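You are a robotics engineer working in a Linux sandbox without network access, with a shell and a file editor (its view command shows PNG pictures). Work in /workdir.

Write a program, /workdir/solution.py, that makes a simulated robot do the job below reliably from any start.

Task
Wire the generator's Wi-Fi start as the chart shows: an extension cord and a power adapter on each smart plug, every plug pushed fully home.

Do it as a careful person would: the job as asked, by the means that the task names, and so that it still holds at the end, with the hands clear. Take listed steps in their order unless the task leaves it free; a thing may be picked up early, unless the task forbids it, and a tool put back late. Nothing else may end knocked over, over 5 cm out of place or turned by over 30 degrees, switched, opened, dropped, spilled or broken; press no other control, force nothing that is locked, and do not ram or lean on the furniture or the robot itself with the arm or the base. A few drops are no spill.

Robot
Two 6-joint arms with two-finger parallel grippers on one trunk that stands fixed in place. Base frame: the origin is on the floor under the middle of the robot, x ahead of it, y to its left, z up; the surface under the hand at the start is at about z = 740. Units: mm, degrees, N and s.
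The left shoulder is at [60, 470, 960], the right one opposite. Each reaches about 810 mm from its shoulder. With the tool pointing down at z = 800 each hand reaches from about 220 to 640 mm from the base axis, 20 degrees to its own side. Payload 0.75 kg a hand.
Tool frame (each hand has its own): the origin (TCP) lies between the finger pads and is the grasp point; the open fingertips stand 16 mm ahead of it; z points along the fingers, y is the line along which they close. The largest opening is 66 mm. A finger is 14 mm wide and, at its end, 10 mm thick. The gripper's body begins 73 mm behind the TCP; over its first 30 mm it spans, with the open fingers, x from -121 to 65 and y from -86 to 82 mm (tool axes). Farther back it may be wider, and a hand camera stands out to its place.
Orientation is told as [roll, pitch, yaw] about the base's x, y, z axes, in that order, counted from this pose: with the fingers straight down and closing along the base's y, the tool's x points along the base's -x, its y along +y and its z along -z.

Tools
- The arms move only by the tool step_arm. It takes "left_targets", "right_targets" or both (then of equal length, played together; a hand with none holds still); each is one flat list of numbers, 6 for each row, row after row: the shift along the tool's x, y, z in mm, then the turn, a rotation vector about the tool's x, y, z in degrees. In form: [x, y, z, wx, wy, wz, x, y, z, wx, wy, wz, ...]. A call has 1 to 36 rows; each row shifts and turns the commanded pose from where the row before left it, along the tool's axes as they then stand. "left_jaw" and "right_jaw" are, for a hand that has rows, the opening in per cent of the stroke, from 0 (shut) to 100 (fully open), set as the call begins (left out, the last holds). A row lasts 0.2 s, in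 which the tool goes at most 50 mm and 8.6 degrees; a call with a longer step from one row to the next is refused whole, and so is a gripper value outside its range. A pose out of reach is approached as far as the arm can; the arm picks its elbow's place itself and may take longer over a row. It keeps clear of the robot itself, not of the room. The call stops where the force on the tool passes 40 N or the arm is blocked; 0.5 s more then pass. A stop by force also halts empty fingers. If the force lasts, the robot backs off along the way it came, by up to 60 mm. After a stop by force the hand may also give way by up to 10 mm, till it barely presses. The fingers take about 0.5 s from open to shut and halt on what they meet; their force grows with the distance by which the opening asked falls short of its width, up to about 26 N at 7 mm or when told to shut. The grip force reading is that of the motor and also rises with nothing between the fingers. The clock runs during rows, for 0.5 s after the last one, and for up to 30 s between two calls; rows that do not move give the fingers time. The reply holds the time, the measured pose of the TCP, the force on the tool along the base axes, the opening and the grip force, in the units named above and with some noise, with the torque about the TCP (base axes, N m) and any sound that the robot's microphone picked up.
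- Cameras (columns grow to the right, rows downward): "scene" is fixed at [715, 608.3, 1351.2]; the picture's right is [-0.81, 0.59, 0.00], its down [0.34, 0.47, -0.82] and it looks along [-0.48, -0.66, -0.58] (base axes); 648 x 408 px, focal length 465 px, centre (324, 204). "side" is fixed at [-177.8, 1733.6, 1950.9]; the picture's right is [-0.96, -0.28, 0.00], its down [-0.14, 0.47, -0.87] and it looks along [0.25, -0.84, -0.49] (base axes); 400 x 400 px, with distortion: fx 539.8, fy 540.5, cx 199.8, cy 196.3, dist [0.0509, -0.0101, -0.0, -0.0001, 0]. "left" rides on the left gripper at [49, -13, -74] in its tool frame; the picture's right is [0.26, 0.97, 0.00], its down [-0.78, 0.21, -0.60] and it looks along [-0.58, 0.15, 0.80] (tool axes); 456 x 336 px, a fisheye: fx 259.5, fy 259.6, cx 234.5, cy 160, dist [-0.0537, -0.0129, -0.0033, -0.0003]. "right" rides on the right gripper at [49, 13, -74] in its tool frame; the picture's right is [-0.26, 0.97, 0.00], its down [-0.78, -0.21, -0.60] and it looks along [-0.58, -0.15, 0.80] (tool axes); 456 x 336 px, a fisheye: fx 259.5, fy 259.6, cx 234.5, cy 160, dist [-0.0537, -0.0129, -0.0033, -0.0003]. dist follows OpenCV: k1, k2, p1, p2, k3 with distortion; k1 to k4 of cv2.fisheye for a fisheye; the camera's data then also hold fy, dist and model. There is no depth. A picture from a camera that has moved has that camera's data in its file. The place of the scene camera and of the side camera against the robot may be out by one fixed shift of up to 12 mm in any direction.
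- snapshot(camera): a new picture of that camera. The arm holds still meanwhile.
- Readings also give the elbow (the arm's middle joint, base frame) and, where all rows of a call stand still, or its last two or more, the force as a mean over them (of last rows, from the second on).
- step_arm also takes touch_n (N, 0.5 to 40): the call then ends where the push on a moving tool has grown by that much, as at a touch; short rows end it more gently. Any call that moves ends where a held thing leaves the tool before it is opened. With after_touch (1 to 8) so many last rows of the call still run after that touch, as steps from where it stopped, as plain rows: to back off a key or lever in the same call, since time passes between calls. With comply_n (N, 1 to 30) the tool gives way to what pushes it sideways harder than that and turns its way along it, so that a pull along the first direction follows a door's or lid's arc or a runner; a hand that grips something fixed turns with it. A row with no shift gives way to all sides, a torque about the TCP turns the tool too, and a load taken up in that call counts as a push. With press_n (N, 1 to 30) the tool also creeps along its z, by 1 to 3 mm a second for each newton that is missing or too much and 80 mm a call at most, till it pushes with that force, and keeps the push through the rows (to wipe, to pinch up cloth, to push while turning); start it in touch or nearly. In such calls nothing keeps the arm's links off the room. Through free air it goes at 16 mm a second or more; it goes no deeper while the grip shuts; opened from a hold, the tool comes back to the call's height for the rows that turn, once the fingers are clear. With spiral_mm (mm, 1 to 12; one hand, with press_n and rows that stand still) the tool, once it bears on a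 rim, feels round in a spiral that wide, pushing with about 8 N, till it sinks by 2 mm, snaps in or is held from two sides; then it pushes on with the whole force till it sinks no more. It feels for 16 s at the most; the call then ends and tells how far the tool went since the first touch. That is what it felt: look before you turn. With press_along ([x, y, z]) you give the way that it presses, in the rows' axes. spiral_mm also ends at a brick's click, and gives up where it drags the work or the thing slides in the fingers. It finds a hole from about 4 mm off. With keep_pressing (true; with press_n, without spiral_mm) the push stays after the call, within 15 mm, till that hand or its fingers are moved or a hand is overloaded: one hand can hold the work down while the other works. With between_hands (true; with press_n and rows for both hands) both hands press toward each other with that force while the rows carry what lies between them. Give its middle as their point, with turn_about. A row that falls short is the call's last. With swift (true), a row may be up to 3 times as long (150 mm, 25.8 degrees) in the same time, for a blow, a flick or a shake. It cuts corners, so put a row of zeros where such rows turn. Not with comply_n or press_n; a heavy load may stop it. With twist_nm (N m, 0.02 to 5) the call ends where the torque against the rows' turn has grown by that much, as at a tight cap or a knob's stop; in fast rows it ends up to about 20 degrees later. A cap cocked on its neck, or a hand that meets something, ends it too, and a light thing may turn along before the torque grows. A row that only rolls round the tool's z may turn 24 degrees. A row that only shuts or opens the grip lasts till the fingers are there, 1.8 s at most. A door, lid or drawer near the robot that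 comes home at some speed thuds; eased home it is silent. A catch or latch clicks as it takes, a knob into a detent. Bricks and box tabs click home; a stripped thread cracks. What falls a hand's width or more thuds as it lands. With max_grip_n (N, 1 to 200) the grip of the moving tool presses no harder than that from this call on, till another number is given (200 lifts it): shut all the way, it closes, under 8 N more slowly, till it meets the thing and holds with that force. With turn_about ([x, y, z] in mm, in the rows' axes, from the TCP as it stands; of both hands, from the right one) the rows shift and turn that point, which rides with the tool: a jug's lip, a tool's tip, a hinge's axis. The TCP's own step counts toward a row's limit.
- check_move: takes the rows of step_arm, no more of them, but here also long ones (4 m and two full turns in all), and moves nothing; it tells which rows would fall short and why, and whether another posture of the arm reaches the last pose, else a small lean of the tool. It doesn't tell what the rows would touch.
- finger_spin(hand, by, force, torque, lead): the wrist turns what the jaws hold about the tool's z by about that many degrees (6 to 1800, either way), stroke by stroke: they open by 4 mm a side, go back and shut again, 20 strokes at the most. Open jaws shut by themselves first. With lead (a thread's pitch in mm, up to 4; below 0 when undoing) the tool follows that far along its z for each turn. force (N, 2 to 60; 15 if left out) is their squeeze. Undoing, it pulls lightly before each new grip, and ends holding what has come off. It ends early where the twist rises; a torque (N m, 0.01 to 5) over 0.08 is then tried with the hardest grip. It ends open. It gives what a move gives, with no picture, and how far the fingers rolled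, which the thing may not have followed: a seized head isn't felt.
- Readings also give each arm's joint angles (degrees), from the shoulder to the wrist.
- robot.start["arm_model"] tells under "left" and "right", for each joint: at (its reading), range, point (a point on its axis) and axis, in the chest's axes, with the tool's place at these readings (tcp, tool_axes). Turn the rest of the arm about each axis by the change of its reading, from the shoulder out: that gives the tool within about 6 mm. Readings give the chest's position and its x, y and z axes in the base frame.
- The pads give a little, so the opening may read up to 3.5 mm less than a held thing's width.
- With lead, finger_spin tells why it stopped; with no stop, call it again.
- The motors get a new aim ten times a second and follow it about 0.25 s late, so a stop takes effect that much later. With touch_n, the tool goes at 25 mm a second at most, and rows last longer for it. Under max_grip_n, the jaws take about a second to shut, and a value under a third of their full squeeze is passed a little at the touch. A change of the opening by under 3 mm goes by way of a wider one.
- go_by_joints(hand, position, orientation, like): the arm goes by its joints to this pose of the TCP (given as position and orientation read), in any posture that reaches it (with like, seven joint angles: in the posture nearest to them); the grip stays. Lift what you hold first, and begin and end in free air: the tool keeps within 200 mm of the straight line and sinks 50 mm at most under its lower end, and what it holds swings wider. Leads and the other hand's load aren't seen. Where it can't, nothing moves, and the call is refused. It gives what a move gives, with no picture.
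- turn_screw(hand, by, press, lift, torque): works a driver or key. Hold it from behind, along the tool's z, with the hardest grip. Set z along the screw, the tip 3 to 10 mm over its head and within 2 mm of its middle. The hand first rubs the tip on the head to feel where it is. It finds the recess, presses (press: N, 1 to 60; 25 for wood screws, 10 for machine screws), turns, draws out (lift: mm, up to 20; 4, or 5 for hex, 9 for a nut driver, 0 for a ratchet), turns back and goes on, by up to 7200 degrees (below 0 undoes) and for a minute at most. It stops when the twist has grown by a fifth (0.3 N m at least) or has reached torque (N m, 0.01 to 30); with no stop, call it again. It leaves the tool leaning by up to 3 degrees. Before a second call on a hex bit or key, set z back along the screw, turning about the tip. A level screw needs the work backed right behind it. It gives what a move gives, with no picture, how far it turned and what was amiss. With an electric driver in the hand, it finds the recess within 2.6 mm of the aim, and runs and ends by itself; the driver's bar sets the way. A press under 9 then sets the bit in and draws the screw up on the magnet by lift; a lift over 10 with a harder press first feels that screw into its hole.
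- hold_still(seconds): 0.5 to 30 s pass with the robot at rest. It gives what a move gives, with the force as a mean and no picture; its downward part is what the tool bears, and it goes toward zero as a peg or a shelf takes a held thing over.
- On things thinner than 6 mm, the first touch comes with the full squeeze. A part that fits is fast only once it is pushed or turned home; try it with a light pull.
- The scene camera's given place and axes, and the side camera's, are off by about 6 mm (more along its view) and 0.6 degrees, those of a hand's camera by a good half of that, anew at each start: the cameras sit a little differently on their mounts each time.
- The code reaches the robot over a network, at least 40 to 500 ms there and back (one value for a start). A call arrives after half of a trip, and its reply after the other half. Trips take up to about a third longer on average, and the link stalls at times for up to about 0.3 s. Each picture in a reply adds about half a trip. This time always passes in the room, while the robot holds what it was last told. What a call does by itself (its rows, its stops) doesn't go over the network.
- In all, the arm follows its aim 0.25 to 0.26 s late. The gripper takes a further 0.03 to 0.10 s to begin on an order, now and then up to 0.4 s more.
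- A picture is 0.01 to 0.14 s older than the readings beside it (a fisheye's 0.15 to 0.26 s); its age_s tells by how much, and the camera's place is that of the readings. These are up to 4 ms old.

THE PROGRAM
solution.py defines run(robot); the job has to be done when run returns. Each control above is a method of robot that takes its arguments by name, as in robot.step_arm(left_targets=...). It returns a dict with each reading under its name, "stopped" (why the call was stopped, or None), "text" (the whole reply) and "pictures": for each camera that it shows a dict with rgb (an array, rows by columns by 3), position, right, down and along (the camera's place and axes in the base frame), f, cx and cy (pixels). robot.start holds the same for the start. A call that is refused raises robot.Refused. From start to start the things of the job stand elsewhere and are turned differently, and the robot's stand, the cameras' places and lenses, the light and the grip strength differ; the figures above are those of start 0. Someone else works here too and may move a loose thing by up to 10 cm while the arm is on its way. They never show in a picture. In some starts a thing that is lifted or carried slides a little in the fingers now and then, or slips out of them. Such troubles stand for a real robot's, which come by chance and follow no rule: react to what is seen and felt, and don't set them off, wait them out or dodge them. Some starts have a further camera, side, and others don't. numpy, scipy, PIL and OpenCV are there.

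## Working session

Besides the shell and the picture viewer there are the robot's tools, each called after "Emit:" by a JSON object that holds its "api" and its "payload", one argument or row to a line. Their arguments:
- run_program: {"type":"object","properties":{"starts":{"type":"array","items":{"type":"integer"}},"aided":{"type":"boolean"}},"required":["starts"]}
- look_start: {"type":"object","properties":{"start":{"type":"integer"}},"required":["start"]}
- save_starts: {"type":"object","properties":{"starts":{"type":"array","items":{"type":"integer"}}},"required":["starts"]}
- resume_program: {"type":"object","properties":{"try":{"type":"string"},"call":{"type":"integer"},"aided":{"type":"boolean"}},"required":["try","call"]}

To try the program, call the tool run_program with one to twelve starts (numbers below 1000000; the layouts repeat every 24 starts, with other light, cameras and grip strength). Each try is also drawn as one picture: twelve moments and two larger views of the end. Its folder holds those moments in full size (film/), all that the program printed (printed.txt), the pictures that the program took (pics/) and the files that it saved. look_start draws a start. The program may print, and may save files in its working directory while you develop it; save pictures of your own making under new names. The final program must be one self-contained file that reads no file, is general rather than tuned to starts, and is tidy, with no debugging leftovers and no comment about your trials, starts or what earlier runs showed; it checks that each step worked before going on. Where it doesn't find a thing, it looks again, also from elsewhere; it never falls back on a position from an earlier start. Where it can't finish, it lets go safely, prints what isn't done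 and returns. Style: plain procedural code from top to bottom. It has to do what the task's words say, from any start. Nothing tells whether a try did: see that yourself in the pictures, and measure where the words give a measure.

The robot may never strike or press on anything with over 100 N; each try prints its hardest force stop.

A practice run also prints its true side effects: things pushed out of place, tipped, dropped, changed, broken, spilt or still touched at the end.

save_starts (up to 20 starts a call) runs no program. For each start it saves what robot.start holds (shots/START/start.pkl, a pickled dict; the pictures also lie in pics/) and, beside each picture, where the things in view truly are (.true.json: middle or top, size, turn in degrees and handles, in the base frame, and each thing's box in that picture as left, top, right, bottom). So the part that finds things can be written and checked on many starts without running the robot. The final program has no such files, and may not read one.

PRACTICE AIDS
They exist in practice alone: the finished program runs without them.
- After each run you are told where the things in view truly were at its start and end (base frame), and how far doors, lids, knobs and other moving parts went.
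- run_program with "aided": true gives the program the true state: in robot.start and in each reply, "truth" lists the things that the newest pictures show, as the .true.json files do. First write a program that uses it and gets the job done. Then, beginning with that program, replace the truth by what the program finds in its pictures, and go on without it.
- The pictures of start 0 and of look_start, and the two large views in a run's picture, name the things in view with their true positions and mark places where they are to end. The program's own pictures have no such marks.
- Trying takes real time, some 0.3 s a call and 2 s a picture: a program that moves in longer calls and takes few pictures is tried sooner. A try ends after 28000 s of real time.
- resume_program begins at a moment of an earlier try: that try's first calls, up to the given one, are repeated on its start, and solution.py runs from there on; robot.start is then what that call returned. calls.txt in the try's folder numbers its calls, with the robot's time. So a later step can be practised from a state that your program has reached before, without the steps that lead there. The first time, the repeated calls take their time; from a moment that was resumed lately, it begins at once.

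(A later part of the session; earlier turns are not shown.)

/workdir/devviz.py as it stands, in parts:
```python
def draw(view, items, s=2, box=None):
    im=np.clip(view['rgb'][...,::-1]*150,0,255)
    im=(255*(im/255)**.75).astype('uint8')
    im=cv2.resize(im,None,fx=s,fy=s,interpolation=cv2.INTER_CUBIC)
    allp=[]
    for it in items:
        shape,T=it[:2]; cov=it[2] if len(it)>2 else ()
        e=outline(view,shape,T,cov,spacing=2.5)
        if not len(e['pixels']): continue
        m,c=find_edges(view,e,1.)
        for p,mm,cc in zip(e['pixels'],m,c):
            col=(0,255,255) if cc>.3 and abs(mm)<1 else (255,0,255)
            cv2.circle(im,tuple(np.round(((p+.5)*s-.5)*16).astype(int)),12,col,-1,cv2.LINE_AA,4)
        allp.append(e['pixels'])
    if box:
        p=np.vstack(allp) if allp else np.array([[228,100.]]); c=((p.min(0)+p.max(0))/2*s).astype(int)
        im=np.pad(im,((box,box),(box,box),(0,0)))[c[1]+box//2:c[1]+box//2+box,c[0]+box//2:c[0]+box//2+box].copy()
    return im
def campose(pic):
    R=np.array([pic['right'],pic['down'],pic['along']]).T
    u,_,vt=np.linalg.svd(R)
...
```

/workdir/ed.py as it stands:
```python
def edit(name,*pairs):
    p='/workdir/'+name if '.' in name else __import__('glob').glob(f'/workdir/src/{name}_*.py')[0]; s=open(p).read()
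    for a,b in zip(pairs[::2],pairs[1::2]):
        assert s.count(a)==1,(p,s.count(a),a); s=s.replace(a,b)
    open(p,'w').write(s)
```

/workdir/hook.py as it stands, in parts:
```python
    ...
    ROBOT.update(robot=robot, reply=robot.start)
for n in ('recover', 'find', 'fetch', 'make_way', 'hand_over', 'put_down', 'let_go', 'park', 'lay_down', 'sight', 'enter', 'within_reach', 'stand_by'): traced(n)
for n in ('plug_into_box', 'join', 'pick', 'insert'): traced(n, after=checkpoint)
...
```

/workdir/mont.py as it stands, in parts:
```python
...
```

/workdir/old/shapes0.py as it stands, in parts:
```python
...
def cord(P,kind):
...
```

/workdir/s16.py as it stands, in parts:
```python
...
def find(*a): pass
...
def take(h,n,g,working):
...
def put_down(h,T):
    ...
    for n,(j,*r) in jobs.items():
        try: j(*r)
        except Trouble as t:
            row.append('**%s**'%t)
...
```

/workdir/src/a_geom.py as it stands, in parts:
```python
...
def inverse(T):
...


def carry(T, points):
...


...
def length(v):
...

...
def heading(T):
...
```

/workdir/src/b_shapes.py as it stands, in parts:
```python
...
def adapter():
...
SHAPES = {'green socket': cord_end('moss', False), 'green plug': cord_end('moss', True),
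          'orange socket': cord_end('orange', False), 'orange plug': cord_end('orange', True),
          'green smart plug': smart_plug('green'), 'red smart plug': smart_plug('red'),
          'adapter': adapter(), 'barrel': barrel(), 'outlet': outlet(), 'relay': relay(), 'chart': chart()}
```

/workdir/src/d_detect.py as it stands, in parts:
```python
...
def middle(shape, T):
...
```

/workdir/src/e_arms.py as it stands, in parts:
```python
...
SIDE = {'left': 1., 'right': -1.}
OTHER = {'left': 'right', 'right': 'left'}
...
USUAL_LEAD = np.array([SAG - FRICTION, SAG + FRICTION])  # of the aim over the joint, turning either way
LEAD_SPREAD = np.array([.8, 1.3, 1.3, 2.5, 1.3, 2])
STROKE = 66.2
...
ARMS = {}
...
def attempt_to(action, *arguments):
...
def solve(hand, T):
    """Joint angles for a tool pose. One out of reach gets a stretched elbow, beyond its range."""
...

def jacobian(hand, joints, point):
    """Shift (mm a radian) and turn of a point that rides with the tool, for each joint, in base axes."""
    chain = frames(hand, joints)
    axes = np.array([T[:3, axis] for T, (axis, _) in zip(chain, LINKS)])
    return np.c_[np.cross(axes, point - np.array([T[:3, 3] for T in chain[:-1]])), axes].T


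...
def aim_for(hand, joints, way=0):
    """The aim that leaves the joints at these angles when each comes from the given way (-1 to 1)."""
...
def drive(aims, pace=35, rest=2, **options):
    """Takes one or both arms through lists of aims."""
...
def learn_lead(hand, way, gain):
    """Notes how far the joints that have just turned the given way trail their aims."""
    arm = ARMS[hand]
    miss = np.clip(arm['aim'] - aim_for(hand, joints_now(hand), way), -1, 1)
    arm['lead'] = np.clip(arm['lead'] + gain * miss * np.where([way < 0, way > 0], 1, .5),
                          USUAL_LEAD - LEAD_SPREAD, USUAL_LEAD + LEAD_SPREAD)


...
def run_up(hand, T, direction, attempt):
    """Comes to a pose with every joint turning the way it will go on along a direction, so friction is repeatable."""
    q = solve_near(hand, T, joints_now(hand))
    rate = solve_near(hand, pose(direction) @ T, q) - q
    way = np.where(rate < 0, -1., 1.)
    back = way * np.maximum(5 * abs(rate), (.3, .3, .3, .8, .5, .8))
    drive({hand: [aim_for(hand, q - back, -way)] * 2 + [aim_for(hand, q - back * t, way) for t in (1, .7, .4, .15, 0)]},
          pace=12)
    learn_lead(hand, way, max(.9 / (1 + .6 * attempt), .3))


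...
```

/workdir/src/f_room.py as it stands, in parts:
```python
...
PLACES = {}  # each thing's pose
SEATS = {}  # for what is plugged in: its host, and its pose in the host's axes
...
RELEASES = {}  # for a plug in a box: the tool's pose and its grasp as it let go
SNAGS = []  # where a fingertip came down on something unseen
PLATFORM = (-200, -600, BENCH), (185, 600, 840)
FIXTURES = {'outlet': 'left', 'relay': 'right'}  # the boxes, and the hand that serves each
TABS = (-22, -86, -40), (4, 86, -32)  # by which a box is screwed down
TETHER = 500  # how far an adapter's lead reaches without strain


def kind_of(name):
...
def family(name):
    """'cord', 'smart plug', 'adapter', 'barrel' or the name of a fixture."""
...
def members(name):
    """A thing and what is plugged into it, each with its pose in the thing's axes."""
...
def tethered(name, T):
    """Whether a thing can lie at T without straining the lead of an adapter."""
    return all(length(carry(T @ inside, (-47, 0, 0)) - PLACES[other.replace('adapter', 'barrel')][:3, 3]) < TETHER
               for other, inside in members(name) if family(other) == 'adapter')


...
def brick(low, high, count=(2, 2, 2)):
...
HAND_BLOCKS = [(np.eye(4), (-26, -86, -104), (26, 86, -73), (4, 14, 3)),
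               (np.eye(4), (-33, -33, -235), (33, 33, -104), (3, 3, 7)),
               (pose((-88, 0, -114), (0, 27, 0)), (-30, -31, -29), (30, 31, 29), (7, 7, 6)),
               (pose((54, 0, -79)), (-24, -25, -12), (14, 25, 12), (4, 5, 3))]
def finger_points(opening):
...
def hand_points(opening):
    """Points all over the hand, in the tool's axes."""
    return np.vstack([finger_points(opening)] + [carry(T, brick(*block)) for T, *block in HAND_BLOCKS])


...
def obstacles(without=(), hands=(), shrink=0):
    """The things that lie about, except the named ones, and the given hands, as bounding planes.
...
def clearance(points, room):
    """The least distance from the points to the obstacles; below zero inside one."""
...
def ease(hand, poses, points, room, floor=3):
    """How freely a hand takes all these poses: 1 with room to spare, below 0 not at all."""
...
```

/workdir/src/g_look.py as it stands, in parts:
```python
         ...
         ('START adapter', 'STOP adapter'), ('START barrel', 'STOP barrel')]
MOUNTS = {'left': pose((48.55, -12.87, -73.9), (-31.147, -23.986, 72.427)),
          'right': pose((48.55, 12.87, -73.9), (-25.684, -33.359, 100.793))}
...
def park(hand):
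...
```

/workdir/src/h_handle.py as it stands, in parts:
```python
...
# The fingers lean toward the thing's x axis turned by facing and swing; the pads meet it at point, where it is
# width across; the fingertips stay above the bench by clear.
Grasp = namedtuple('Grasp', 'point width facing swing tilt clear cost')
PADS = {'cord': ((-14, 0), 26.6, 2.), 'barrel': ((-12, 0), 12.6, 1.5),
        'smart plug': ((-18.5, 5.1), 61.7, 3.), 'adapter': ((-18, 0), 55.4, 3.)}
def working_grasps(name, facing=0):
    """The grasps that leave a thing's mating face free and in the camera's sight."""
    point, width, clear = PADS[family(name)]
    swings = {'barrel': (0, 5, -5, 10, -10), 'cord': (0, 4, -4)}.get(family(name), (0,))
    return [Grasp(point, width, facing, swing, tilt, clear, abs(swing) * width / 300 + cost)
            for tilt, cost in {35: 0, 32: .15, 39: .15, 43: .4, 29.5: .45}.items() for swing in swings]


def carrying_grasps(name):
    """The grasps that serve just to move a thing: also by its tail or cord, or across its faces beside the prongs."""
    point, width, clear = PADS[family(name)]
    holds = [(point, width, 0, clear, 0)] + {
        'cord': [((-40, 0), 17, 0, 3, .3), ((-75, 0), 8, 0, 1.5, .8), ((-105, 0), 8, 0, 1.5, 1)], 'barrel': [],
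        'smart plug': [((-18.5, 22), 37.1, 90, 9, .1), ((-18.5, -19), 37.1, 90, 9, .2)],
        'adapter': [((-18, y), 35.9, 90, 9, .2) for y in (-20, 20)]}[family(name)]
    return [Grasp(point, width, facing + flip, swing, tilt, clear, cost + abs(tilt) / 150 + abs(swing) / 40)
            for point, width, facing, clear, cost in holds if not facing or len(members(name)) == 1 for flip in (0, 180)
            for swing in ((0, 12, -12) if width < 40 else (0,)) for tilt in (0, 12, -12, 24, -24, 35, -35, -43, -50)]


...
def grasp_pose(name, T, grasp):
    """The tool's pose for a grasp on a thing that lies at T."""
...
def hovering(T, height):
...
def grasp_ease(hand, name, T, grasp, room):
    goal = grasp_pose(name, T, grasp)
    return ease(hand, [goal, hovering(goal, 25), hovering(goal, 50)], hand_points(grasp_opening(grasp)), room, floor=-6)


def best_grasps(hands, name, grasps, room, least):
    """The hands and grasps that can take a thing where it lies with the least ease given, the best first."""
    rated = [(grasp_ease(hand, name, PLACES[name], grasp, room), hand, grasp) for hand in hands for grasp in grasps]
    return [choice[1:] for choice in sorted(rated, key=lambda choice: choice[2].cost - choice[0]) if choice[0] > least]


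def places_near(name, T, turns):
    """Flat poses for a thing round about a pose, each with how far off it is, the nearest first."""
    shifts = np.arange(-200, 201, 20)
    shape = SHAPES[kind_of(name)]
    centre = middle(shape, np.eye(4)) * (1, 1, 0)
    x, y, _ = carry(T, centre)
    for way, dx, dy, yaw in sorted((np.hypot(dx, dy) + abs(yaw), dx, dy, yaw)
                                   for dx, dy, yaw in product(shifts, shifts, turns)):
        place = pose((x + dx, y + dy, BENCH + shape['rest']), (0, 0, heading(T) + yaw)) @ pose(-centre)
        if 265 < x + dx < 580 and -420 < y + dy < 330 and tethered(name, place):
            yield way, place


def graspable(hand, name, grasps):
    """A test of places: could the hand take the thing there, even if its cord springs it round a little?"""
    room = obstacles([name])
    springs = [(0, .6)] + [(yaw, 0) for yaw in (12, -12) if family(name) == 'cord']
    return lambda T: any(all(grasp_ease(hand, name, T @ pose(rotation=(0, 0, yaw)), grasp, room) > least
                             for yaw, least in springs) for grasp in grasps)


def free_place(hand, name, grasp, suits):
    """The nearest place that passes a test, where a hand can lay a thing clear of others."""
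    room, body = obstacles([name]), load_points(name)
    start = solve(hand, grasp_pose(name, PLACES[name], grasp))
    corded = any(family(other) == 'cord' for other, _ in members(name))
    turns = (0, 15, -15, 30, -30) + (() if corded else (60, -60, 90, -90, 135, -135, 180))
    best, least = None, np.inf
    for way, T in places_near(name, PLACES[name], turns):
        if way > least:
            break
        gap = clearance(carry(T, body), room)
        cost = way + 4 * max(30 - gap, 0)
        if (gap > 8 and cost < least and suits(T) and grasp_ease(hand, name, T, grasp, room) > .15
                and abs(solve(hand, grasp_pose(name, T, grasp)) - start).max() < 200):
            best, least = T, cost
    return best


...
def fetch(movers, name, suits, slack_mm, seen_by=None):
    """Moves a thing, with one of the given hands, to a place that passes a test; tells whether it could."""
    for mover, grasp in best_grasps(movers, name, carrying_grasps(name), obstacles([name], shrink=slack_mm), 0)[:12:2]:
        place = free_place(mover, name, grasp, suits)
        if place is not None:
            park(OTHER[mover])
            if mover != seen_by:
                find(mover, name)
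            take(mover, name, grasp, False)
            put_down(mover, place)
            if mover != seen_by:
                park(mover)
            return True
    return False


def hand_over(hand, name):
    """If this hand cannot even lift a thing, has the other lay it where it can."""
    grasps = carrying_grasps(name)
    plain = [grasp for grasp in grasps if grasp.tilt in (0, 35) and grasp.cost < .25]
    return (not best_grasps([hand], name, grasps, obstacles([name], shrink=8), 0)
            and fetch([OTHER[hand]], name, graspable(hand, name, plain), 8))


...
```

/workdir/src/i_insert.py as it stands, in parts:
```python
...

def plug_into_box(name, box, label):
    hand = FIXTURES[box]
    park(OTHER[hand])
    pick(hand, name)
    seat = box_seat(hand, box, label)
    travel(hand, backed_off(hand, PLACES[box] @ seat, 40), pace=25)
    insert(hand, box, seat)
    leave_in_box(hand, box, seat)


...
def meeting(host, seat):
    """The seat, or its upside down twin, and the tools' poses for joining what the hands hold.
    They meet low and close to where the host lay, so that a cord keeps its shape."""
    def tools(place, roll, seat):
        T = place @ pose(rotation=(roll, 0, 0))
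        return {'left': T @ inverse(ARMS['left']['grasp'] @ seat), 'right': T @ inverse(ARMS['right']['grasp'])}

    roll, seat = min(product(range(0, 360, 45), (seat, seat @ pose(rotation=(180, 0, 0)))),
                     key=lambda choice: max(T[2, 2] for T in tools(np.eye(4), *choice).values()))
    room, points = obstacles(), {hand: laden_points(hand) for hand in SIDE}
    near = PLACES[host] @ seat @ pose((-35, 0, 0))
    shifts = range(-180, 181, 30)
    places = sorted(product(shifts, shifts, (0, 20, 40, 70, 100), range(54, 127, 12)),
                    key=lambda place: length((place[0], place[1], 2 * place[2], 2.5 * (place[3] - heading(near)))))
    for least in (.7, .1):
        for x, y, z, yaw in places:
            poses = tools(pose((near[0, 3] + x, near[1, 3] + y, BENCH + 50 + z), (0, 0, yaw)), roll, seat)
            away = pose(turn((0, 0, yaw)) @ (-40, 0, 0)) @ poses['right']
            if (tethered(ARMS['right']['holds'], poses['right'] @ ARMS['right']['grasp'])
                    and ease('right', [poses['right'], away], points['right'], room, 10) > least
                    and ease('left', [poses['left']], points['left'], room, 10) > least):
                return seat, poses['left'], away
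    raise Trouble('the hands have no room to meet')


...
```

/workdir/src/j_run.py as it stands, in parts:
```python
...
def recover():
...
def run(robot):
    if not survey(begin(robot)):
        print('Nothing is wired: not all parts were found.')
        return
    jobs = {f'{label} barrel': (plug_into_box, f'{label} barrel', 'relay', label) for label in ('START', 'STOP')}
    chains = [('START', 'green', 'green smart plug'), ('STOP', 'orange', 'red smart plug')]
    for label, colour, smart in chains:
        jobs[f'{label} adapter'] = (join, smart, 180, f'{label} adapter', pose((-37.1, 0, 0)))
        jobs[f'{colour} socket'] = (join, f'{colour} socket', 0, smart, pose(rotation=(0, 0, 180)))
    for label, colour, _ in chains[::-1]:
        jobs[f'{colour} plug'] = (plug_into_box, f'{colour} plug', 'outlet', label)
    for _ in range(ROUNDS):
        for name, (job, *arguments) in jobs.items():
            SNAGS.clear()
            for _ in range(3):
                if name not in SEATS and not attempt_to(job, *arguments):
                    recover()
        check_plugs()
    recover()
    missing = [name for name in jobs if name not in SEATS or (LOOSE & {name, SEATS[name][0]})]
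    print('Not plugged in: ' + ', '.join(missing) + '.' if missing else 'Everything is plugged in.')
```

```bash
cd /workdir && cat src/c_vision.py; cat sm.sh tr.sh tips.sh
```

```text
# ---------------------------------------------------------------- pictures

# Mixes of red, green and blue that are higher inside a material than around it.
MIXES = {'orange': (.6, 0, -.6), 'red': (.8, -.8, 0), 'green': (-.6, 1.2, -.6), 'moss': (-.3, .9, -1.1),
         'black': (-.15, -.15, -.5), 'white': (1.2, 0, -.6), 'bright': (.5, .5, 0), 'hole': (-.4, -.4, 0)}
BENCH_COLOUR = np.array([.8, 1., 1.21])


def develop(picture):
    """A picture with its colours scaled to those of the bench, and its lens."""
    rgb = np.asarray(picture['rgb'], np.float32)
    r, g, b = cv2.split(rgb + 6)
    bench = (b > 1.25 * r) & (g > 1.08 * r) & (b > 1.03 * g) & (g > 50)
    level = np.median(rgb[bench], axis=0) if bench.mean() > .02 else BENCH_COLOUR * 130
    gain = BENCH_COLOUR / level
    if level[2] > 235:
        gain[:] = gain[1]
    return {'rgb': rgb * gain.astype(np.float32), 'maps': {},
            'f': np.array([picture['f'], picture['fy']]), 'centre': np.array([picture['cx'], picture['cy']]),
            'dist': np.array(picture['dist'], float), 'blank': cv2.dilate(blank_corners(rgb), np.ones((9, 9)))}


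def blank_corners(rgb):
    """Where the picture ends: its rim and the corners outside the lens's circle."""
    rows, cols = np.indices(rgb.shape[:2])
    outside = np.hypot(rows - rgb.shape[0] / 2, cols - rgb.shape[1] / 2) > 246
    outside[[0, -1]] = outside[:, [0, -1]] = True
    return outside.astype(np.uint8)


def mix_map(view, mix, blur=.6):
    if (mix, blur) not in view['maps']:
        view['maps'][mix, blur] = cv2.GaussianBlur(view['rgb'] @ np.float32(MIXES[mix]), (0, 0), blur)
    return view['maps'][mix, blur]


def sample(image, pixels):
    flat = np.float32(pixels).reshape(-1, 2)
    count = len(flat)
    flat = np.resize(flat, (count // 256 + 1, 256, 2))
    values = cv2.remap(image, flat, None, cv2.INTER_LINEAR, borderMode=cv2.BORDER_REPLICATE)
    return values.reshape(-1, *image.shape[2:])[:count].reshape(*pixels.shape[:-1], *image.shape[2:])


def project(view, points):
    """Pixels of points given in the camera's axes."""
    across = np.hypot(points[..., 0], points[..., 1]) + 1e-9
    angle = np.minimum(np.arctan2(across, points[..., 2]), 1.45)
    bent = angle * np.polyval(np.r_[view['dist'][::-1], 1], angle ** 2)
    return points[..., :2] * (bent / across)[..., None] * view['f'] + view['centre']


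def rays(view, pixels):
    flat = (np.asarray(pixels, float) - view['centre']) / view['f']
    bent = np.hypot(flat[..., 0], flat[..., 1]) + 1e-9
    angle = bent
    for _ in range(8):
        angle = np.minimum(bent / np.polyval(np.r_[view['dist'][::-1], 1], angle ** 2), 1.45)
    return np.concatenate([flat * (np.sin(angle) / bent)[..., None], np.cos(angle)[..., None]], -1)


def in_picture(view, pixels):
    return sample(view['blank'], pixels) == 0


# ---------------------------------------------------------------- fitting shapes to pictures

def rim(points):
    """Indices of the corners on the outline of a convex solid, and the planes through the lens that bound it."""
    flat = points[:, :2] / np.maximum(points[:, 2:], .1 * np.hypot(points[:, :1], points[:, 1:2]) + 1e-3)
    corners = cv2.convexHull(np.float32(flat), returnPoints=False)[:, 0]
    lines = np.c_[flat[corners], np.ones(len(corners))]
    planes = np.cross(lines, np.roll(lines, -1, 0))
    return corners, planes / (np.linalg.norm(planes, axis=1, keepdims=True) + 1e-12)


def covers(shape, T):
    """What a shape at T in the camera's axes hides."""
    solids = [carry(T, solid) for solid, _ in shape['solids']]
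    return [rim(points)[1] for points in solids if points[:, 2].max() > 5]


def hidden(points, covering, margin):
    """Which points lie in the picture within the given outlines, widened by a margin in radians."""
    directions = points / np.linalg.norm(points, axis=-1, keepdims=True)
    result = np.zeros(points.shape[:-1], bool)
    for planes in covering:
        result |= (directions @ planes.T).min(-1) > -margin
    return result


def outline(view, shape, T, covering=(), spacing=3.):
    """Points on the visible edges of a shape at T: in its own axes, in pixels, with the outward normal."""
    solids = [(solid, mix, *rim(carry(T, solid))) for solid, mix in shape['solids']]
    eye = inverse(T)[:3, 3]
    loops = [(solid[corners], mix, [s[3] for s in solids if s[0] is not solid])
             for solid, mix, corners, _ in solids if mix]
    for mark, mix in shape['marks']:
        facing = np.cross(mark, np.roll(mark, -1, 0)).sum(0)
        sight = eye - mark.mean(0)
        if facing @ sight > .25 * length(facing) * length(sight):
            loops.append((mark[::-1], mix, [s[3] for s in solids[1:]]))
    found = []
    for number, (loop, mix, others) in enumerate(loops):
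        sides = np.roll(loop, -1, 0) - loop
        pixels = project(view, carry(T, loop))
        run = np.r_[0, np.cumsum(np.linalg.norm(np.roll(pixels, -1, 0) - pixels, axis=1) + 1e-6)]
        count = int(np.clip(run[-1] / spacing, 6, 300))
        place = np.interp((np.arange(count) + .5) * run[-1] / count, run, np.arange(len(run)))
        side = place.astype(int)
        points = loop[side] + sides[side] * (place - side)[:, None]
        seen = carry(T, points)
        pixels = project(view, seen)
        along = project(view, carry(T, points + sides[side] * 1e-3)) - pixels
        normals = along[:, ::-1] * [1, -1] / (np.linalg.norm(along, axis=1, keepdims=True) + 1e-12)
        own = ~hidden(seen, others, .004)
        shown = in_picture(view, pixels) & ~hidden(seen, covering, .012) & (seen[:, 2] > 10)
        found.append((points[own], pixels[own], normals[own], np.full(own.sum(), mix), shown[own],
                      np.full(own.sum(), number)))
    points, pixels, normals, mixes, shown, numbers = (np.concatenate(part) for part in zip(*found))
    return {'points': points[shown], 'pixels': pixels[shown], 'normals': normals[shown], 'mixes': mixes[shown],
            'loops': numbers[shown], 'share': shown.mean()}


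def find_edges(view, edge, reach):
    """For each outline point, how far outward the picture's edge lies, and how clear it is (0 to 1)."""
    shifts = np.arange(-2 * reach - 1.5, 2 * reach + 1.6, .5)
    lines = edge['pixels'][:, None] + edge['normals'][:, None] * shifts[:, None]
    profile = np.zeros(lines.shape[:2], np.float32)
    for mix in set(edge['mixes']):
        chosen = edge['mixes'] == mix
        profile[chosen] = sample(mix_map(view, mix), lines[chosen])
    drop = profile[:, :-3] - profile[:, 3:]
    shifts = (shifts[:-3] + shifts[3:]) / 2
    before, middle, after = drop[:, :-2], drop[:, 1:-1], drop[:, 2:]
    merit = np.where((middle >= before) & (middle > after), np.clip(middle, 0, .3), 0)
    best = np.argmax(merit * np.exp(-.5 * (shifts[1:-1] / reach) ** 2), axis=1)
    row = np.arange(len(best))
    a, b, c = before[row, best], middle[row, best], after[row, best]
    fine = np.clip(.25 * (c - a) / np.maximum(2 * b - a - c, 1e-6), -.25, .25)
    return shifts[1:-1][best] + fine, np.clip((merit[row, best] - .02) / .1, 0, 1)


def edge_equations(view, shape, T, covering, reach):
    """Normal equations for a step of the shape in its own axes, and how well its outline matches."""
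    edge = outline(view, shape, T, covering)
    if len(edge['points']) < 8:
        return np.zeros((6, 6)), np.zeros(6), 0., 0.
    miss, clear = find_edges(view, edge, reach)
    seen = carry(T, edge['points'])
    slope = np.stack([np.sum((project(view, seen + .01 * T[:3, i]) - edge['pixels']) * edge['normals'], 1)
                      for i in range(3)], 1) / .01
    J = np.c_[slope, np.radians(np.cross(edge['points'], slope))]
    weight = clear / (1 + (miss / (.6 * reach)) ** 2) ** 2 / (.7 + .35 * reach) ** 2
    match = np.mean(clear * np.exp(-.5 * miss ** 2))
    return (J.T * weight) @ J, (J.T * weight) @ miss, match, edge['share']


def fit(view, shape, T, spread, covering=(), prior=None, reaches=(5, 4, 3, 2, 1.5, 1, 1)):
    """Refines a shape's pose in the camera's axes. The prior pose holds within the spread (mm, degrees)."""
    prior = T if prior is None else prior
    stiffness = np.diag(1 / np.square(np.array(spread, float)))
    for reach in reaches:
        H, g, match, share = edge_equations(view, shape, T, covering, reach)
        T = T @ step(np.linalg.solve(H + stiffness, g + stiffness @ offset(inverse(T) @ prior)))
    return {'T': T, 'match': match, 'share': share, 'H': H}


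def search(view, shape, poses, radius, covering=(), keep=4):
    """The best matches among the given poses, each shifted across the picture by up to radius pixels."""
    stride = 2 if radius < 40 else 3
    grid = np.arange(-(radius // stride), radius // stride + 1, dtype=int) * stride
    shifts = np.stack(np.meshgrid(grid, grid), -1).reshape(-1, 2)
    shifts = shifts[np.hypot(*shifts.T) <= radius]
    pad = int(radius) + 2
    width = view['blank'].shape[1] + 2 * pad
    slopes, results = {}, []
    for T in poses:
        edge = outline(view, shape, T, covering, spacing=5.)
        if len(edge['points']) < 8:
            continue
        index = (np.round(edge['pixels']).astype(int) + pad) @ [1, width]
        total = 0
        for mix in set(edge['mixes']):
            if mix not in slopes:
                smooth = mix_map(view, mix, 1.5)
                slopes[mix] = [np.pad(np.gradient(smooth, axis=axis) * (view['blank'] == 0), pad).ravel()
                               for axis in (1, 0)]
            chosen = edge['mixes'] == mix
            where = index[chosen, None] + shifts @ [1, width]
            dx, dy = slopes[mix][0][where], slopes[mix][1][where]
            nx, ny = np.float32(edge['normals'][chosen].T[..., None])
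            drop = -(dx * nx + dy * ny) - .7 * np.abs(dx * ny - dy * nx)
            total = total + np.clip(drop / .05, 0, 1).sum(0)
        best = np.argmax(total)
        middle = carry(T, edge['points'].mean(0))
        moved = rays(view, project(view, middle) + shifts[best]) * length(middle)
        results.append((total[best] / (len(index) + 8), pose(moved - middle) @ T))
    return [T for _, T in sorted(results, key=lambda result: -result[0])[:keep]]


def adjoint(T):
    """Turns a small step taken before T into the same step taken after it."""
    R = T[:3, :3].T
    return np.block([[R, R @ np.radians(np.cross(T[:3, 3], np.eye(3)))], [np.zeros((3, 3)), R]])


def fit_pair(views, shapes, poses, priors, spreads):
    """Fits two shapes in one or two views. The poses are the second shape in the first one's axes, the first shape
    in the first view and, with two views, the second shape in the second view."""
    stiffness = np.diag(1 / np.square(np.ravel(spreads).astype(float)))
    for reach in (8, 6, 4, 3, 2, 1.5, 1, 1):
        H = stiffness.copy()
        g = stiffness @ np.concatenate([offset(inverse(T) @ prior) for T, prior in zip(poses, priors)])
        matches = []
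        for k, view in enumerate(views):
            across = inverse(poses[0]) if k else poses[0]
            own, other = np.zeros((2, 6, len(H)))
            own[:, 6 * k + 6:6 * k + 12] = np.eye(6)
            other[:, 6 * k + 6:6 * k + 12] = adjoint(across)
            other[:, :6] = -adjoint(across) if k else np.eye(6)
            sightings = [(shapes[k], poses[k + 1], own), (shapes[1 - k], poses[k + 1] @ across, other)]
            for (shape, T, J), beside in zip(sightings, sightings[::-1]):
                in_front = len(views) == 1 and shape is shapes[0]
                covering = view['covering'] + ([] if in_front else covers(*beside[:2]))
                h, pull, match, _ = edge_equations(view, shape, T, covering, reach)
                H += J.T @ h @ J
                g += J.T @ pull
                matches.append(match)
        poses = [T @ step(change) for T, change in zip(poses, np.linalg.solve(H, g).reshape(-1, 6))]
    return poses, matches
#!/bin/bash
# summary of a run's traces
for d in /workdir/runs/$1_start*; do echo "== $(basename $d) $(tail -1 $d/trace.txt | sed 's/  */ /g') | $(grep -c 'heard: snap' $d/trace.txt) snaps | $(tail -1 $d/printed.txt | cut -c1-120)"; grep "TROUBLE\|heard: pop\|heard: thud" $d/trace.txt | sed 's/  */ /g; s/TROUBLE //' | cut -d' ' -f2,4- | cut -c1-80 | head -${2:-8}; done
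#!/bin/bash
# tr.sh RUN FROM TO
awk -v a=$2 -v b=$3 '$1>=a && $1<=b' /workdir/runs/$1/trace.txt | grep -v "checkpoint\| sight \|within_reach\|check_grasp" | sed 's/  */ /g; s/\[ /[/g; s/ \]/]/g; s/-0\. /0 /g; s/\. / /g' | cut -d' ' -f2,4- | cut -c1-${4:-150}
#!/bin/bash
# tips.sh RUN FROM TO : compact entry history
/workdir/tr.sh $1 $2 $3 200 | grep "pads\|tips\|TROUBLE\|insert\|take\|opening\|run_up\|heard" | sed 's/ run_up miss.*/ R/; s/ ang.*//; s/ tips//' | tr '\n' ';' | sed 's/[0-9]* R;/R /g'; echo
```

```bash
cd /workdir && cat off.py; cat t3.py | head -50; cat s36.py; python3 s36.py 031; cat s31.py; python3 s31.py 031 70 | head -60
```

```text
import pickle,json,glob,time,sys,types
exec(''.join(open(f).read() for f in sorted(glob.glob('/workdir/src/*.py'))))
exec(open('/workdir/devviz.py').read())
from mont import mont
np.set_printoptions(precision=2, suppress=True, linewidth=170)
NAME={'short orange cord socket':'orange socket','short orange cord plug':'orange plug','short green cord socket':'green socket','short green cord plug':'green plug','power adapter':'adapter','barrel plug':'barrel','green taped smart plug':'green smart plug','red taped smart plug':'red smart plug'}
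def truth_pose(t):
    n=t['name']; c=np.array(t['centre'],float)
    if 'smart' in n: return pose(c,(0,0,t['yaw']-90))@pose((10.9,-5.1,0))
    d=10.5 if 'barrel' in n else 15.8 if 'adapter' in n else 25.8 if 'socket' in n else 18.2
    return pose(c,(0,0,t['yaw']+90))@pose((d,0,0))
def truths(s):
    TR={}
    for k in (s%24,s%24+24):
        for f in glob.glob(f'/workdir/shots/{k}/pics/*.true.json') if k==s or s>39 else []:
            for t in json.load(open(f))['things']: TR[t['name'],tuple(t['centre'])]=t
    return list(TR.values())
def fake(s):
    return begin(types.SimpleNamespace(start=pickle.load(open(f'/workdir/shots/{s}/start.pkl','rb'))))
def errors(s):
    out={}
    for n,W in PLACES.items():
        C=[truth_pose(t) for t in truths(s) if NAME.get(t['name'])==kind_of(n)]
        if C: T=min(C,key=lambda T:length(T[:3,3]-W[:3,3])); out[n]=np.r_[W[:3,3]-T[:3,3],wrap(heading(W)-heading(T))].round(1)
    return out
def layouts(): return {**pickle.load(open('/workdir/lay0.pkl','rb')),**pickle.load(open('/workdir/lay1.pkl','rb'))}
def topview(P,sc=.42,extra=()):
    im=np.full((int(620*sc),int(1050*sc),3),235,np.uint8); px=lambda p:np.int32(np.c_[(500-p[:,1])*sc,(800-p[:,0])*sc])
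    for n,T in P.items():
        col=(0,140,255) if 'orange' in n else (0,0,255) if 'red' in n else (0,140,0) if 'green' in n else (0,0,0) if ' ' in n else (150,150,150)
        for sol,m in SHAPES[kind_of(n)]['solids']: cv2.fillConvexPoly(im,cv2.convexHull(px(carry(T,sol))),col)
    for pts,col in extra:
        for p in px(pts): cv2.circle(im,tuple(p),1,col,-1)
    cv2.rectangle(im,(0,0),im.shape[1::-1],(0,0,0)); return im
def runlog(run):
    d=glob.glob('/workdir/runs/'+run)[0]; L=pickle.load(open(d+'/log.pkl','rb'))['log']
    F={h:sorted(glob.glob(f'{d}/pics/*_{h}.png'),key=lambda f:int(f.split('/')[-1].split('_')[0]))[L[0]['tag']!='begin' and glob.glob(f'{d}/pics/000_{h}.png')!=[]:] for h in SIDE}
    for l in L: l['file']=F[l['hand']].pop(0) if F[l['hand']] else None
    return L
def picture(l):
    p=json.load(open(l['file'][:-3]+'json')); p['rgb']=cv2.imread(l['file'])[...,::-1]; return p
def revisit(l,arms=True):
    ROBOT['reply']=l['reply']
    if arms:
        ARMS.update(pickle.loads(pickle.dumps(l['arms']))); PLACES.clear(); PLACES.update(l['places']); SEATS.clear(); SEATS.update(l['seats'])
        for a in ARMS.values(): a['hold']=a['hold'] and Grasp(*a['hold'])
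    return look(l['hand'],picture(l))
def variant(mm, BK, SH=0, ts=(1, .75, .5, .33, .2, .08, 0)):
  def f(hand, T, direction, attempt):
    q = solve_near(hand, T, joints_now(hand))
    rate = solve_near(hand, pose(direction) @ T, q) - q
    way = np.where(rate < 0, -1., 1.)
    short = way * np.array(SH)
    back = way * np.maximum(mm * abs(rate), BK)
    drive({hand: [aim_for(hand, q - short - back, -way)] * 2 + [aim_for(hand, q - short - back * t, way) for t in ts]}, pace=12)
    learn_lead(hand, way, max(.9 / (1 + .6 * attempt), .3))
    if np.any(SH):
        left = way * np.clip(way * (q - joints_now(hand)), 0, 1.5)
        drive({hand: [ARMS[hand]['aim'] + left * t for t in (.6, 1)]}, pace=12)
  return f
def run(robot):
    ROBOT.update(robot=robot, reply=robot.start)
    for hand in SIDE: ARMS[hand] = {'aim': read_joints(hand), 'bias': np.zeros(6), 'holds': None, 'grasp': None, 'lead': USUAL_LEAD}
    np.set_printoptions(precision=2, floatmode='fixed', sign=' ')
    h = 'right'; rng = np.random.default_rng(0); OUT = {}
    follow('left', [solve('left', leaning((330, 330, 930), -90, 35))])
    down = lambda p: pose(p, (0, 0, 0)) @ pose(rotation=forward(h, np.array([30, 36, 11, -91, 35, 123.]))[:3, :3])
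    for name, T, d in (('far', leaning((517, -63, 850), 90, 35), (0, 1., 0)), ('near', leaning((400, -60, 850), 90, 35), (0, 1., 0)),
                       ('take', leaning((520, -40, 840), 90, 35), (0, .0, -1.)), ('relay', down((590, -250, 890)), (0, 0, -1.))):
        d = np.array(d)
        for label, f in (('old', _run_up), ('A', variant(10, (.6, .6, .6, 1.6, 1, 1.6))), ('B', variant(8, (.3, 1.2, .6, .8, .5, .8))), ('C', variant(8, (.3, 1.2, .6, .8, .5, .8), (.08, .15, .15, .3, .15, .3)))):
            ARMS[h]['lead'] = USUAL_LEAD
            follow(h, [solve(h, raised(T, 40)), solve(h, raised(T, 10))])
            R = []
            for i in range(8):
                G = pose(rng.normal(0, .7, 3)) @ T
                f(h, G, d, i); a = tool_now(h)
                drive({h: onward(h, pose(d * 4) @ a)}, pace=1.5)
                R.append(np.r_[a[:3, 3] - G[:3, 3], angles(a @ inverse(G)), tool_now(h)[:3, 3] - a[:3, 3] - 4 * d])
                go_straight(h, pose(-4 * d) @ tool_now(h), pace=4)
            OUT[name, label] = np.array(R)
    pickle.dump(OUT, open('exp.pkl', 'wb'))
run = developing(run)
exec(open('off.py').read())
f=lambda T:'(%4.0f %4.0f /%4.0f)'%(T[0,3],T[1,3],heading(T))
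for d in sorted(sum((glob.glob('runs/%s_start*'%r) for r in sys.argv[1].split(',')),[])):
    L=pickle.load(open(d+'/log.pkl','rb'))['log']
    A=[l for l in L if l['tag']=='sight' and 'orange plug' not in l['seats']]
    B=[l for l in L if l['tag']=='sight' and 'orange plug' in l['seats'] and 'green plug' not in l['seats']]
    if A and B:
        a,b=A[-1]['places'],B[0]['places']
        print(d[5:],'outlet',a['outlet'][:2,3].round(),'before: red',f(a['red smart plug']),'oplug',f(a['orange plug']),'after: red',f(b['red smart plug']),'gplug',f(b['green plug']),'green',f(b['green smart plug']))
031_start38 outlet [598. 252.] before: red ( 333   -5 /  78) oplug ( 427  -15 / -94) after: red ( 398  141 /  71) gplug ( 433  136 / -82) green ( 308  132 /  80)
031_start40 outlet [604. 248.] before: red ( 449    2 /  90) oplug ( 368   30 /-125) after: red ( 449    2 /  90) gplug ( 547  302 / -63) green ( 314  189 /  83)
031_start41 outlet [598. 259.] before: red ( 463  -41 / 101) oplug ( 542   -1 / -69) after: red ( 463  -41 / 101) gplug ( 383  -13 / -85) green ( 315  -19 /  90)
031_start45 outlet [597. 199.] before: red ( 430   -2 /  65) oplug ( 540   32 / -75) after: red ( 450  120 /  72) gplug ( 390   74 / -82) green ( 306   57 /  91)
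031_start55 outlet [552. 153.] before: red ( 458  -42 / 100) oplug ( 524  -27 / -74) after: red ( 458  -42 / 100) gplug ( 339  -48 / -61) green ( 272  -71 / 119)
031_start59 outlet [601. 204.] before: red ( 408 -192 /  88) oplug ( 362  164 / 157) after: red ( 408 -192 /  88) gplug ( 316 -119 / -81) green ( 268 -118 / 108)
exec(open('off.py').read())
for d in sorted(glob.glob('runs/%s_start*'%sys.argv[1])):
    L=pickle.load(open(d+'/log.pkl','rb'))['log']; last={}
    print(d)
    for l in L:
        if l['tag']=='check_grasp':
            h=l['hand']; n=l['arms'][h]['holds']; q=l['joints']
            if h in last and last[h][0]==n and abs(q-last[h][1])[3:].max()>float(sys.argv[2]): print('  ',l['call'],h,n,last[h][1][3:].round(),q[3:].round())
            last[h]=n,q
runs/031_start34
   30 right START barrel [53. 43. 60.] [-94.  34. 126.]
   75 right STOP barrel [42. 57. 61.] [-82.  39. 117.]
   176 right green smart plug [52. 32. 92.] [ -86.   20. -137.]
   365 left orange socket [ 10.  20. 166.] [ -30.   36. -119.]
   457 left orange plug [45. 51. 67.] [ 122.   27. -139.]
runs/031_start38
   30 right START barrel [89. 26. 50.] [-91.  35. 123.]
   58 right STOP barrel [ 43.  39. 102.] [-80.  41. 114.]
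   663 left orange plug [ -34.   42. -105.] [ 123.   27. -140.]
runs/031_start39
   30 right START barrel [56. 43. 65.] [-89.  36. 121.]
   82 right STOP barrel [35. 76. 51.] [-79.  41. 112.]
   455 left green plug [-43.  40. -94.] [  94.   27. -118.]
   605 left orange plug [ 11.  14. 163.] [ 129.   29. -151.]
runs/031_start40
   43 right START barrel [71. 26. 75.] [-89.  36. 122.]
   94 right STOP barrel [40. 53. 74.] [-83.  42. 117.]
   626 left orange plug [-41.  62. -73.] [ 112.   25. -130.]
   671 left green plug [ -35.   37. -104.] [ 103.   29. -124.]
runs/031_start41
   32 right START barrel [45. 49. 58.] [-96.  37. 121.]
   284 right STOP barrel [24. 70. 51.] [-117.   33.  132.]
   592 left orange plug [ -28.   36. -132.] [ 115.   22. -134.]
   626 left green plug [ -46.   27. -106.] [ 100.   27. -123.]
runs/031_start45
   32 right START barrel [57. 42. 51.] [  92.   35. -125.]
   60 right STOP barrel [52. 25. 98.] [-92.  36. 123.]
   411 left orange plug [-49.  35. -99.] [ 111.   25. -127.]
runs/031_start55
   30 right START barrel [88. 33. 42.] [  96.   45. -129.]
   71 right STOP barrel [84. 28. 60.] [-82.  48. 132.]
   389 left orange plug [ -26.   40. -139.] [ 100.   34. -134.]
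   435 left green plug [  9.  18. 163.] [  88.   38. -125.]
runs/031_start59
   30 right START barrel [32. 68. 62.] [ 102.   42. -136.]
   74 right STOP barrel [42. 57. 44.] [-91.  37. 119.]
   510 left orange plug [ -5.  85. -20.] [ 112.   29. -137.]
   567 left green plug [ -20.   22. -151.] [  88.   30. -116.]
```

```bash
cd /workdir && python3 - <<'E'
from ed import edit
edit('e',
"LEAD_SPREAD = np.array([.8, 1.3, 1.3, 2.5, 1.3, 2])", "LEAD_SPREAD = np.array([.5, .8, .8, 1.5, .8, 1.2])",
'''    """Notes how far the joints that have just turned the given way trail their aims."""
''','''    """Notes how far the joints that have just turned the given way trail their aims.
    What friction cannot explain is put down to the aim itself, which is known only by adding up the steps."""
''',
'''    arm['lead'] = np.clip(arm['lead'] + gain * miss * np.where([way < 0, way > 0], 1, .5),
                          USUAL_LEAD - LEAD_SPREAD, USUAL_LEAD + LEAD_SPREAD)
''','''    lead = arm['lead'] + gain * miss * np.where([way < 0, way > 0], 1, .5)
    arm['lead'] = np.clip(lead, USUAL_LEAD - LEAD_SPREAD, USUAL_LEAD + LEAD_SPREAD)
    arm['aim'] = arm['aim'] - np.where(way < 0, *(lead - arm['lead']))
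''',
'''    back = way * np.maximum(5 * abs(rate), (.3, .3, .3, .8, .5, .8))
    drive({hand: [aim_for(hand, q - back, -way)] * 2 + [aim_for(hand, q - back * t, way) for t in (1, .7, .4, .15, 0)]},
          pace=12)
''','''    back = way * np.maximum(8 * abs(rate), (.3, 1.2, .6, .8, .5, .8))
    approach = [aim_for(hand, q - back * share, way) for share in (1, .75, .5, .33, .2, .08, 0)]
    drive({hand: [aim_for(hand, q - back, -way)] * 2 + approach}, pace=12)
''',
'''def jacobian(''','''def twist(hand, T):
    """How far the wrist is wound up at a tool pose, in degrees."""
    return solve(hand, T)[[3, 5]].sum() * SIDE[hand]


def jacobian(''')
edit('f',
'''SNAGS = []  # where a fingertip came down on something unseen
''','''SNAGS = []  # where a fingertip came down on something unseen
FUMBLES = []  # holds that failed to move a thing
LAID = []  # things that were moved, and where to
''',
'''TETHER = 500  # how far an adapter's lead reaches without strain
''','''NEAR_EDGE = 262
LEAD_REACH, CORD_REACH = 500, 380  # how far an adapter's lead and an extension cord reach without strain
''',
'''    """Whether a thing can lie at T without straining the lead of an adapter."""
    return all(length(carry(T @ inside, (-47, 0, 0)) - PLACES[other.replace('adapter', 'barrel')][:3, 3]) < TETHER
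               for other, inside in members(name) if family(other) == 'adapter')
''','''    """Whether a thing can lie at T without straining a lead or cord that is plugged in at its other end."""
    ties = [(inside, other.replace(near, far), reach) for other, inside in members(name)
            for near, far, reach in (('adapter', 'barrel', LEAD_REACH), ('socket', 'plug', CORD_REACH)) if near in other]
    return all(length(carry(T @ inside, (-47, 0, 0)) - PLACES[end][:3, 3]) < reach
               for inside, end, reach in ties if end in SEATS)
''',
'''    """Points all over the hand, in the tool's axes."""
    return np.vstack([finger_points(opening)] + [carry(T, brick(*block)) for T, *block in HAND_BLOCKS])
''','''    """Points all over the hand and between its fingertips, in the tool's axes."""
    between = brick((-5, -opening / 2, 4), (5, opening / 2, 10), (2, 7, 2))
    return np.vstack([finger_points(opening), between] + [carry(T, brick(*block)) for T, *block in HAND_BLOCKS])
''')
edit('h',
'''# width across; the fingertips stay above the bench by clear.
Grasp = namedtuple('Grasp', 'point width facing swing tilt clear cost')
''','''# width across; the fingertips stay above the bench by clear; the wrist is wound up by no more than twist.
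Grasp = namedtuple('Grasp', 'point width facing swing tilt clear cost twist', defaults=[360])
MEETING_TWIST = 50  # a wrist wound farther would swing a cord right round on the way to the other hand
''',
'''    swings = {'barrel': (0, 5, -5, 10, -10), 'cord': (0, 4, -4)}.get(family(name), (0,))
    return [Grasp(point, width, facing, swing, tilt, clear, abs(swing) * width / 300 + cost)
''','''    swings = {'barrel': (0, 5, -5, 10, -10, 20, -20), 'cord': (0, 4, -4)}.get(family(name), (0,))
    most = 360 if family(name) == 'barrel' or name in CORD_PLUGS else MEETING_TWIST
    return [Grasp(point, width, facing, swing, tilt, clear, abs(swing) * width / 300 + cost, most)
''',
'''def carrying_grasps(name):
    """The grasps that serve just to move a thing: also by its tail or cord, or across its faces beside the prongs."""
''','''def carrying_grasps(name, crowded=False):
    """The grasps that serve just to move a thing: also by its tail, its prongs or, unless among others, its cord,
    or across its faces beside the prongs."""
''',
'''        'cord': [((-40, 0), 17, 0, 3, .3), ((-75, 0), 8, 0, 1.5, .8), ((-105, 0), 8, 0, 1.5, 1)], 'barrel': [],
''','''        'cord': [((-40, 0), 17, 0, 3, .3), ((-75, 0), 8, 0, 1.5, .8), ((-105, 0), 8, 0, 1.5, 1)][:1 if crowded else 3],
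        'barrel': [],
''',
'''    return [Grasp(point, width, facing + flip, swing, tilt, clear, cost + abs(tilt) / 150 + abs(swing) / 40)
            for point, width, facing, clear, cost in holds if not facing or len(members(name)) == 1 for flip in (0, 180)
            for swing in ((0, 12, -12) if width < 40 else (0,)) for tilt in (0, 12, -12, 24, -24, 35, -35, -43, -50)]
''','''    grasps = [Grasp(point, width, facing + flip, swing, tilt, clear, cost + abs(tilt) / 150 + abs(swing) / 40)
              for point, width, facing, clear, cost in holds if not facing or len(members(name)) == 1
              for flip in (0, 180) for swing in ((0, 12, -12) if width < 40 else (0,))
              for tilt in (0, 12, -12, 24, -24, 35, -35, -43, -50)]
    if name in CORD_PLUGS:
        grasps += [Grasp((13, 0), 14, facing, 0, tilt, 3, .7)
                   for facing, tilt in ((180, 24), (180, 35), (0, -24), (0, -35), (0, -43))]
    return [grasp for grasp in grasps if in_sight(name, grasp)]


def in_sight(name, grasp):
    """Whether the camera sees the thing well from just above a grasp."""
    camera = hovering(grasp_pose(name, np.eye(4), grasp), 25) @ MOUNTS['left']
    _, down, along = middle(SHAPES[kind_of(name)], inverse(camera))
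    return abs(down) < .6 * along
''',
'''    goal = grasp_pose(name, T, grasp)
    return ease(''','''    goal = grasp_pose(name, T, grasp)
    if twist(hand, goal) > grasp.twist:
        return -1
    return ease(''',
'''    rated = [(grasp_ease(hand, name, PLACES[name], grasp, room), hand, grasp) for hand in hands for grasp in grasps]
    return [choice[1:] for choice in sorted(rated, key=lambda choice: choice[2].cost - choice[0]) if choice[0] > least]
''','''    rated = [(grasp.cost - freedom + FUMBLES.count((hand, name, grasp.point, grasp.facing)), hand, grasp)
             for hand in hands for grasp in grasps
             for freedom in [grasp_ease(hand, name, PLACES[name], grasp, room)] if freedom > least]
    return [(hand, grasp) for _, hand, grasp in sorted(rated)]
''',
"if 265 < x + dx < 580 and","if NEAR_EDGE < x + dx < 580 and",
"for yaw in (12, -12) if family(name) == 'cord']","for yaw in (12, -12) if family(name) in ('cord', 'barrel')]",
'''    """The nearest place that passes a test, where a hand can lay a thing clear of others."""
''','''    """The nearest place that passes a test, where a hand can lay a thing clear of others.
    A place from which it had to be moved again is shunned."""
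''',
"    start = solve(hand, grasp_pose(name, PLACES[name], grasp))\n","    start = twist(hand, grasp_pose(name, PLACES[name], grasp))\n",
'''        gap = clearance(carry(T, body), room)
        cost = way + 4 * max(30 - gap, 0)
        if (gap > 8 and cost < least and suits(T) and grasp_ease(hand, name, T, grasp, room) > .15
                and abs(solve(hand, grasp_pose(name, T, grasp)) - start).max() < 200):
''','''        placed = carry(T, body)
        gap = clearance(placed, room)
        repeats = sum(other == name and length(point - T[:3, 3]) < 45 for other, point in LAID)
        cost = way + 4 * max(30 - gap, 0) + 100 * repeats
        if (gap > 8 and cost < least and placed[:, 0].min() > NEAR_EDGE and suits(T)
                and grasp_ease(hand, name, T, grasp, room) > .15
                and abs(twist(hand, grasp_pose(name, T, grasp)) - start) < 200):
''',
'''    for mover, grasp in best_grasps(movers, name, carrying_grasps(name), obstacles([name], shrink=slack_mm), 0)[:12:2]:
''','''    grasps = carrying_grasps(name, slack_mm > 0)
    for mover, grasp in best_grasps(movers, name, grasps, obstacles([name], shrink=slack_mm), 0)[:12:2]:
''',
'''            take(mover, name, grasp, False)
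            put_down(mover, place)
''','''            FUMBLES.append((mover, name, grasp.point, grasp.facing))
            take(mover, name, grasp, False)
            put_down(mover, place)
            FUMBLES.pop()
            LAID.append((name, place[:3, 3]))
''',
'''    grasps = carrying_grasps(name)
    plain''','''    grasps = carrying_grasps(name, True)
    plain''')
edit('g',"MOUNTS = {","CORD_PLUGS = ('green plug', 'orange plug')\nMOUNTS = {")
edit('i',
'''            if (tethered(ARMS['right']['holds'], poses['right'] @ ARMS['right']['grasp'])
''','''            if (tethered(ARMS['right']['holds'], poses['right'] @ ARMS['right']['grasp'])
                    and all(twist(hand, T) < MEETING_TWIST for hand, T in poses.items())
''',
'''def plug_into_box(name, box, label):
    hand = FIXTURES[box]
    park(OTHER[hand])
''','''def uncover(hand, name):
    """A cord that is in the outlet may have dragged its smart plug up to this plug or across its cord.
    Lays that smart plug farther back."""
    for socket in [plug.replace('plug', 'socket') for plug in CORD_PLUGS if plug in SEATS]:
        smart, _ = SEATS.get(socket, (socket, None))
        find(hand, smart)
        find(hand, name)
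        x, y, _ = PLACES[name][:3, 3]
        if PLACES[smart][0, 3] < x + 65 and y < PLACES['outlet'][1, 3]:
            fetch(SIDE, smart, lambda T: T[0, 3] > min(x + 90, 520) and abs(heading(T) - 90) < 35, 8, hand)


def plug_into_box(name, box, label):
    hand = FIXTURES[box]
    park(OTHER[hand])
    if name in CORD_PLUGS and not attempt_to(uncover, hand, name):
        recover()
''')
edit('j',"            SNAGS.clear()\n","            for setbacks in (SNAGS, FUMBLES, LAID):\n                setbacks.clear()\n")
edit('s16.py',"        try: j(*r)\n","        LAID.clear()\n        try: j(*r)\n")
edit('hook.py',"'within_reach', 'stand_by'","'within_reach', 'stand_by', 'uncover'")
E
cat > s38.py <<'E'
exec(open('off.py').read())
for n in ('green plug','green smart plug','START adapter','START barrel'):
    keep=carrying_grasps(n); s=in_sight; in_sight=lambda *a:True; al=carrying_grasps(n); in_sight=s
    D={}
    for g in al:
        if g.swing==0: D.setdefault((g.point,g.facing),[]).append(('%d' if g in keep else '(%d)')%g.tilt)
    print(n); [print('  ',k,*v) for k,v in D.items()]
E
python3 s38.py
```

```text
green plug
   ((-14, 0), 0) 0 12 -12 24 -24 35 -35 -43 -50
   ((-14, 0), 180) 0 12 -12 24 -24 35 -35 -43 -50
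   ((-40, 0), 0) 0 12 -12 24 -24 35 -35 -43 -50
   ((-40, 0), 180) 0 12 -12 24 -24 35 -35 -43 -50
   ((-75, 0), 0) (0) (12) (-12) (24) (-24) 35 (-35) (-43) -50
   ((-75, 0), 180) 0 12 -12 24 -24 35 -35 -43 -50
   ((-105, 0), 0) (0) (12) (-12) (24) (-24) (35) (-35) (-43) (-50)
   ((-105, 0), 180) 0 12 -12 24 -24 (35) -35 -43 -50
   ((13, 0), 180) 24 35
   ((13, 0), 0) -24 -35 -43
green smart plug
   ((-18.5, 5.1), 0) 0 12 -12 24 -24 35 -35 -43 -50
   ((-18.5, 5.1), 180) 0 12 -12 24 -24 35 -35 -43 -50
   ((-18.5, 22), 90) 0 12 -12 24 -24 35 -35 -43 -50
   ((-18.5, 22), 270) 0 12 -12 24 -24 35 -35 -43 -50
   ((-18.5, -19), 90) 0 12 -12 24 -24 35 -35 -43 -50
   ((-18.5, -19), 270) 0 12 -12 24 -24 35 -35 -43 -50
START adapter
   ((-18, 0), 0) 0 12 -12 24 -24 35 -35 -43 -50
   ((-18, 0), 180) 0 12 -12 24 -24 35 -35 -43 -50
   ((-18, -20), 90) 0 12 -12 24 -24 35 -35 -43 -50
   ((-18, -20), 270) 0 12 -12 24 -24 35 -35 -43 -50
   ((-18, 20), 90) 0 12 -12 24 -24 35 -35 -43 -50
   ((-18, 20), 270) 0 12 -12 24 -24 35 -35 -43 -50
START barrel
   ((-12, 0), 0) 0 12 -12 24 -24 35 -35 -43 -50
   ((-12, 0), 180) 0 12 -12 24 -24 35 -35 -43 -50
```

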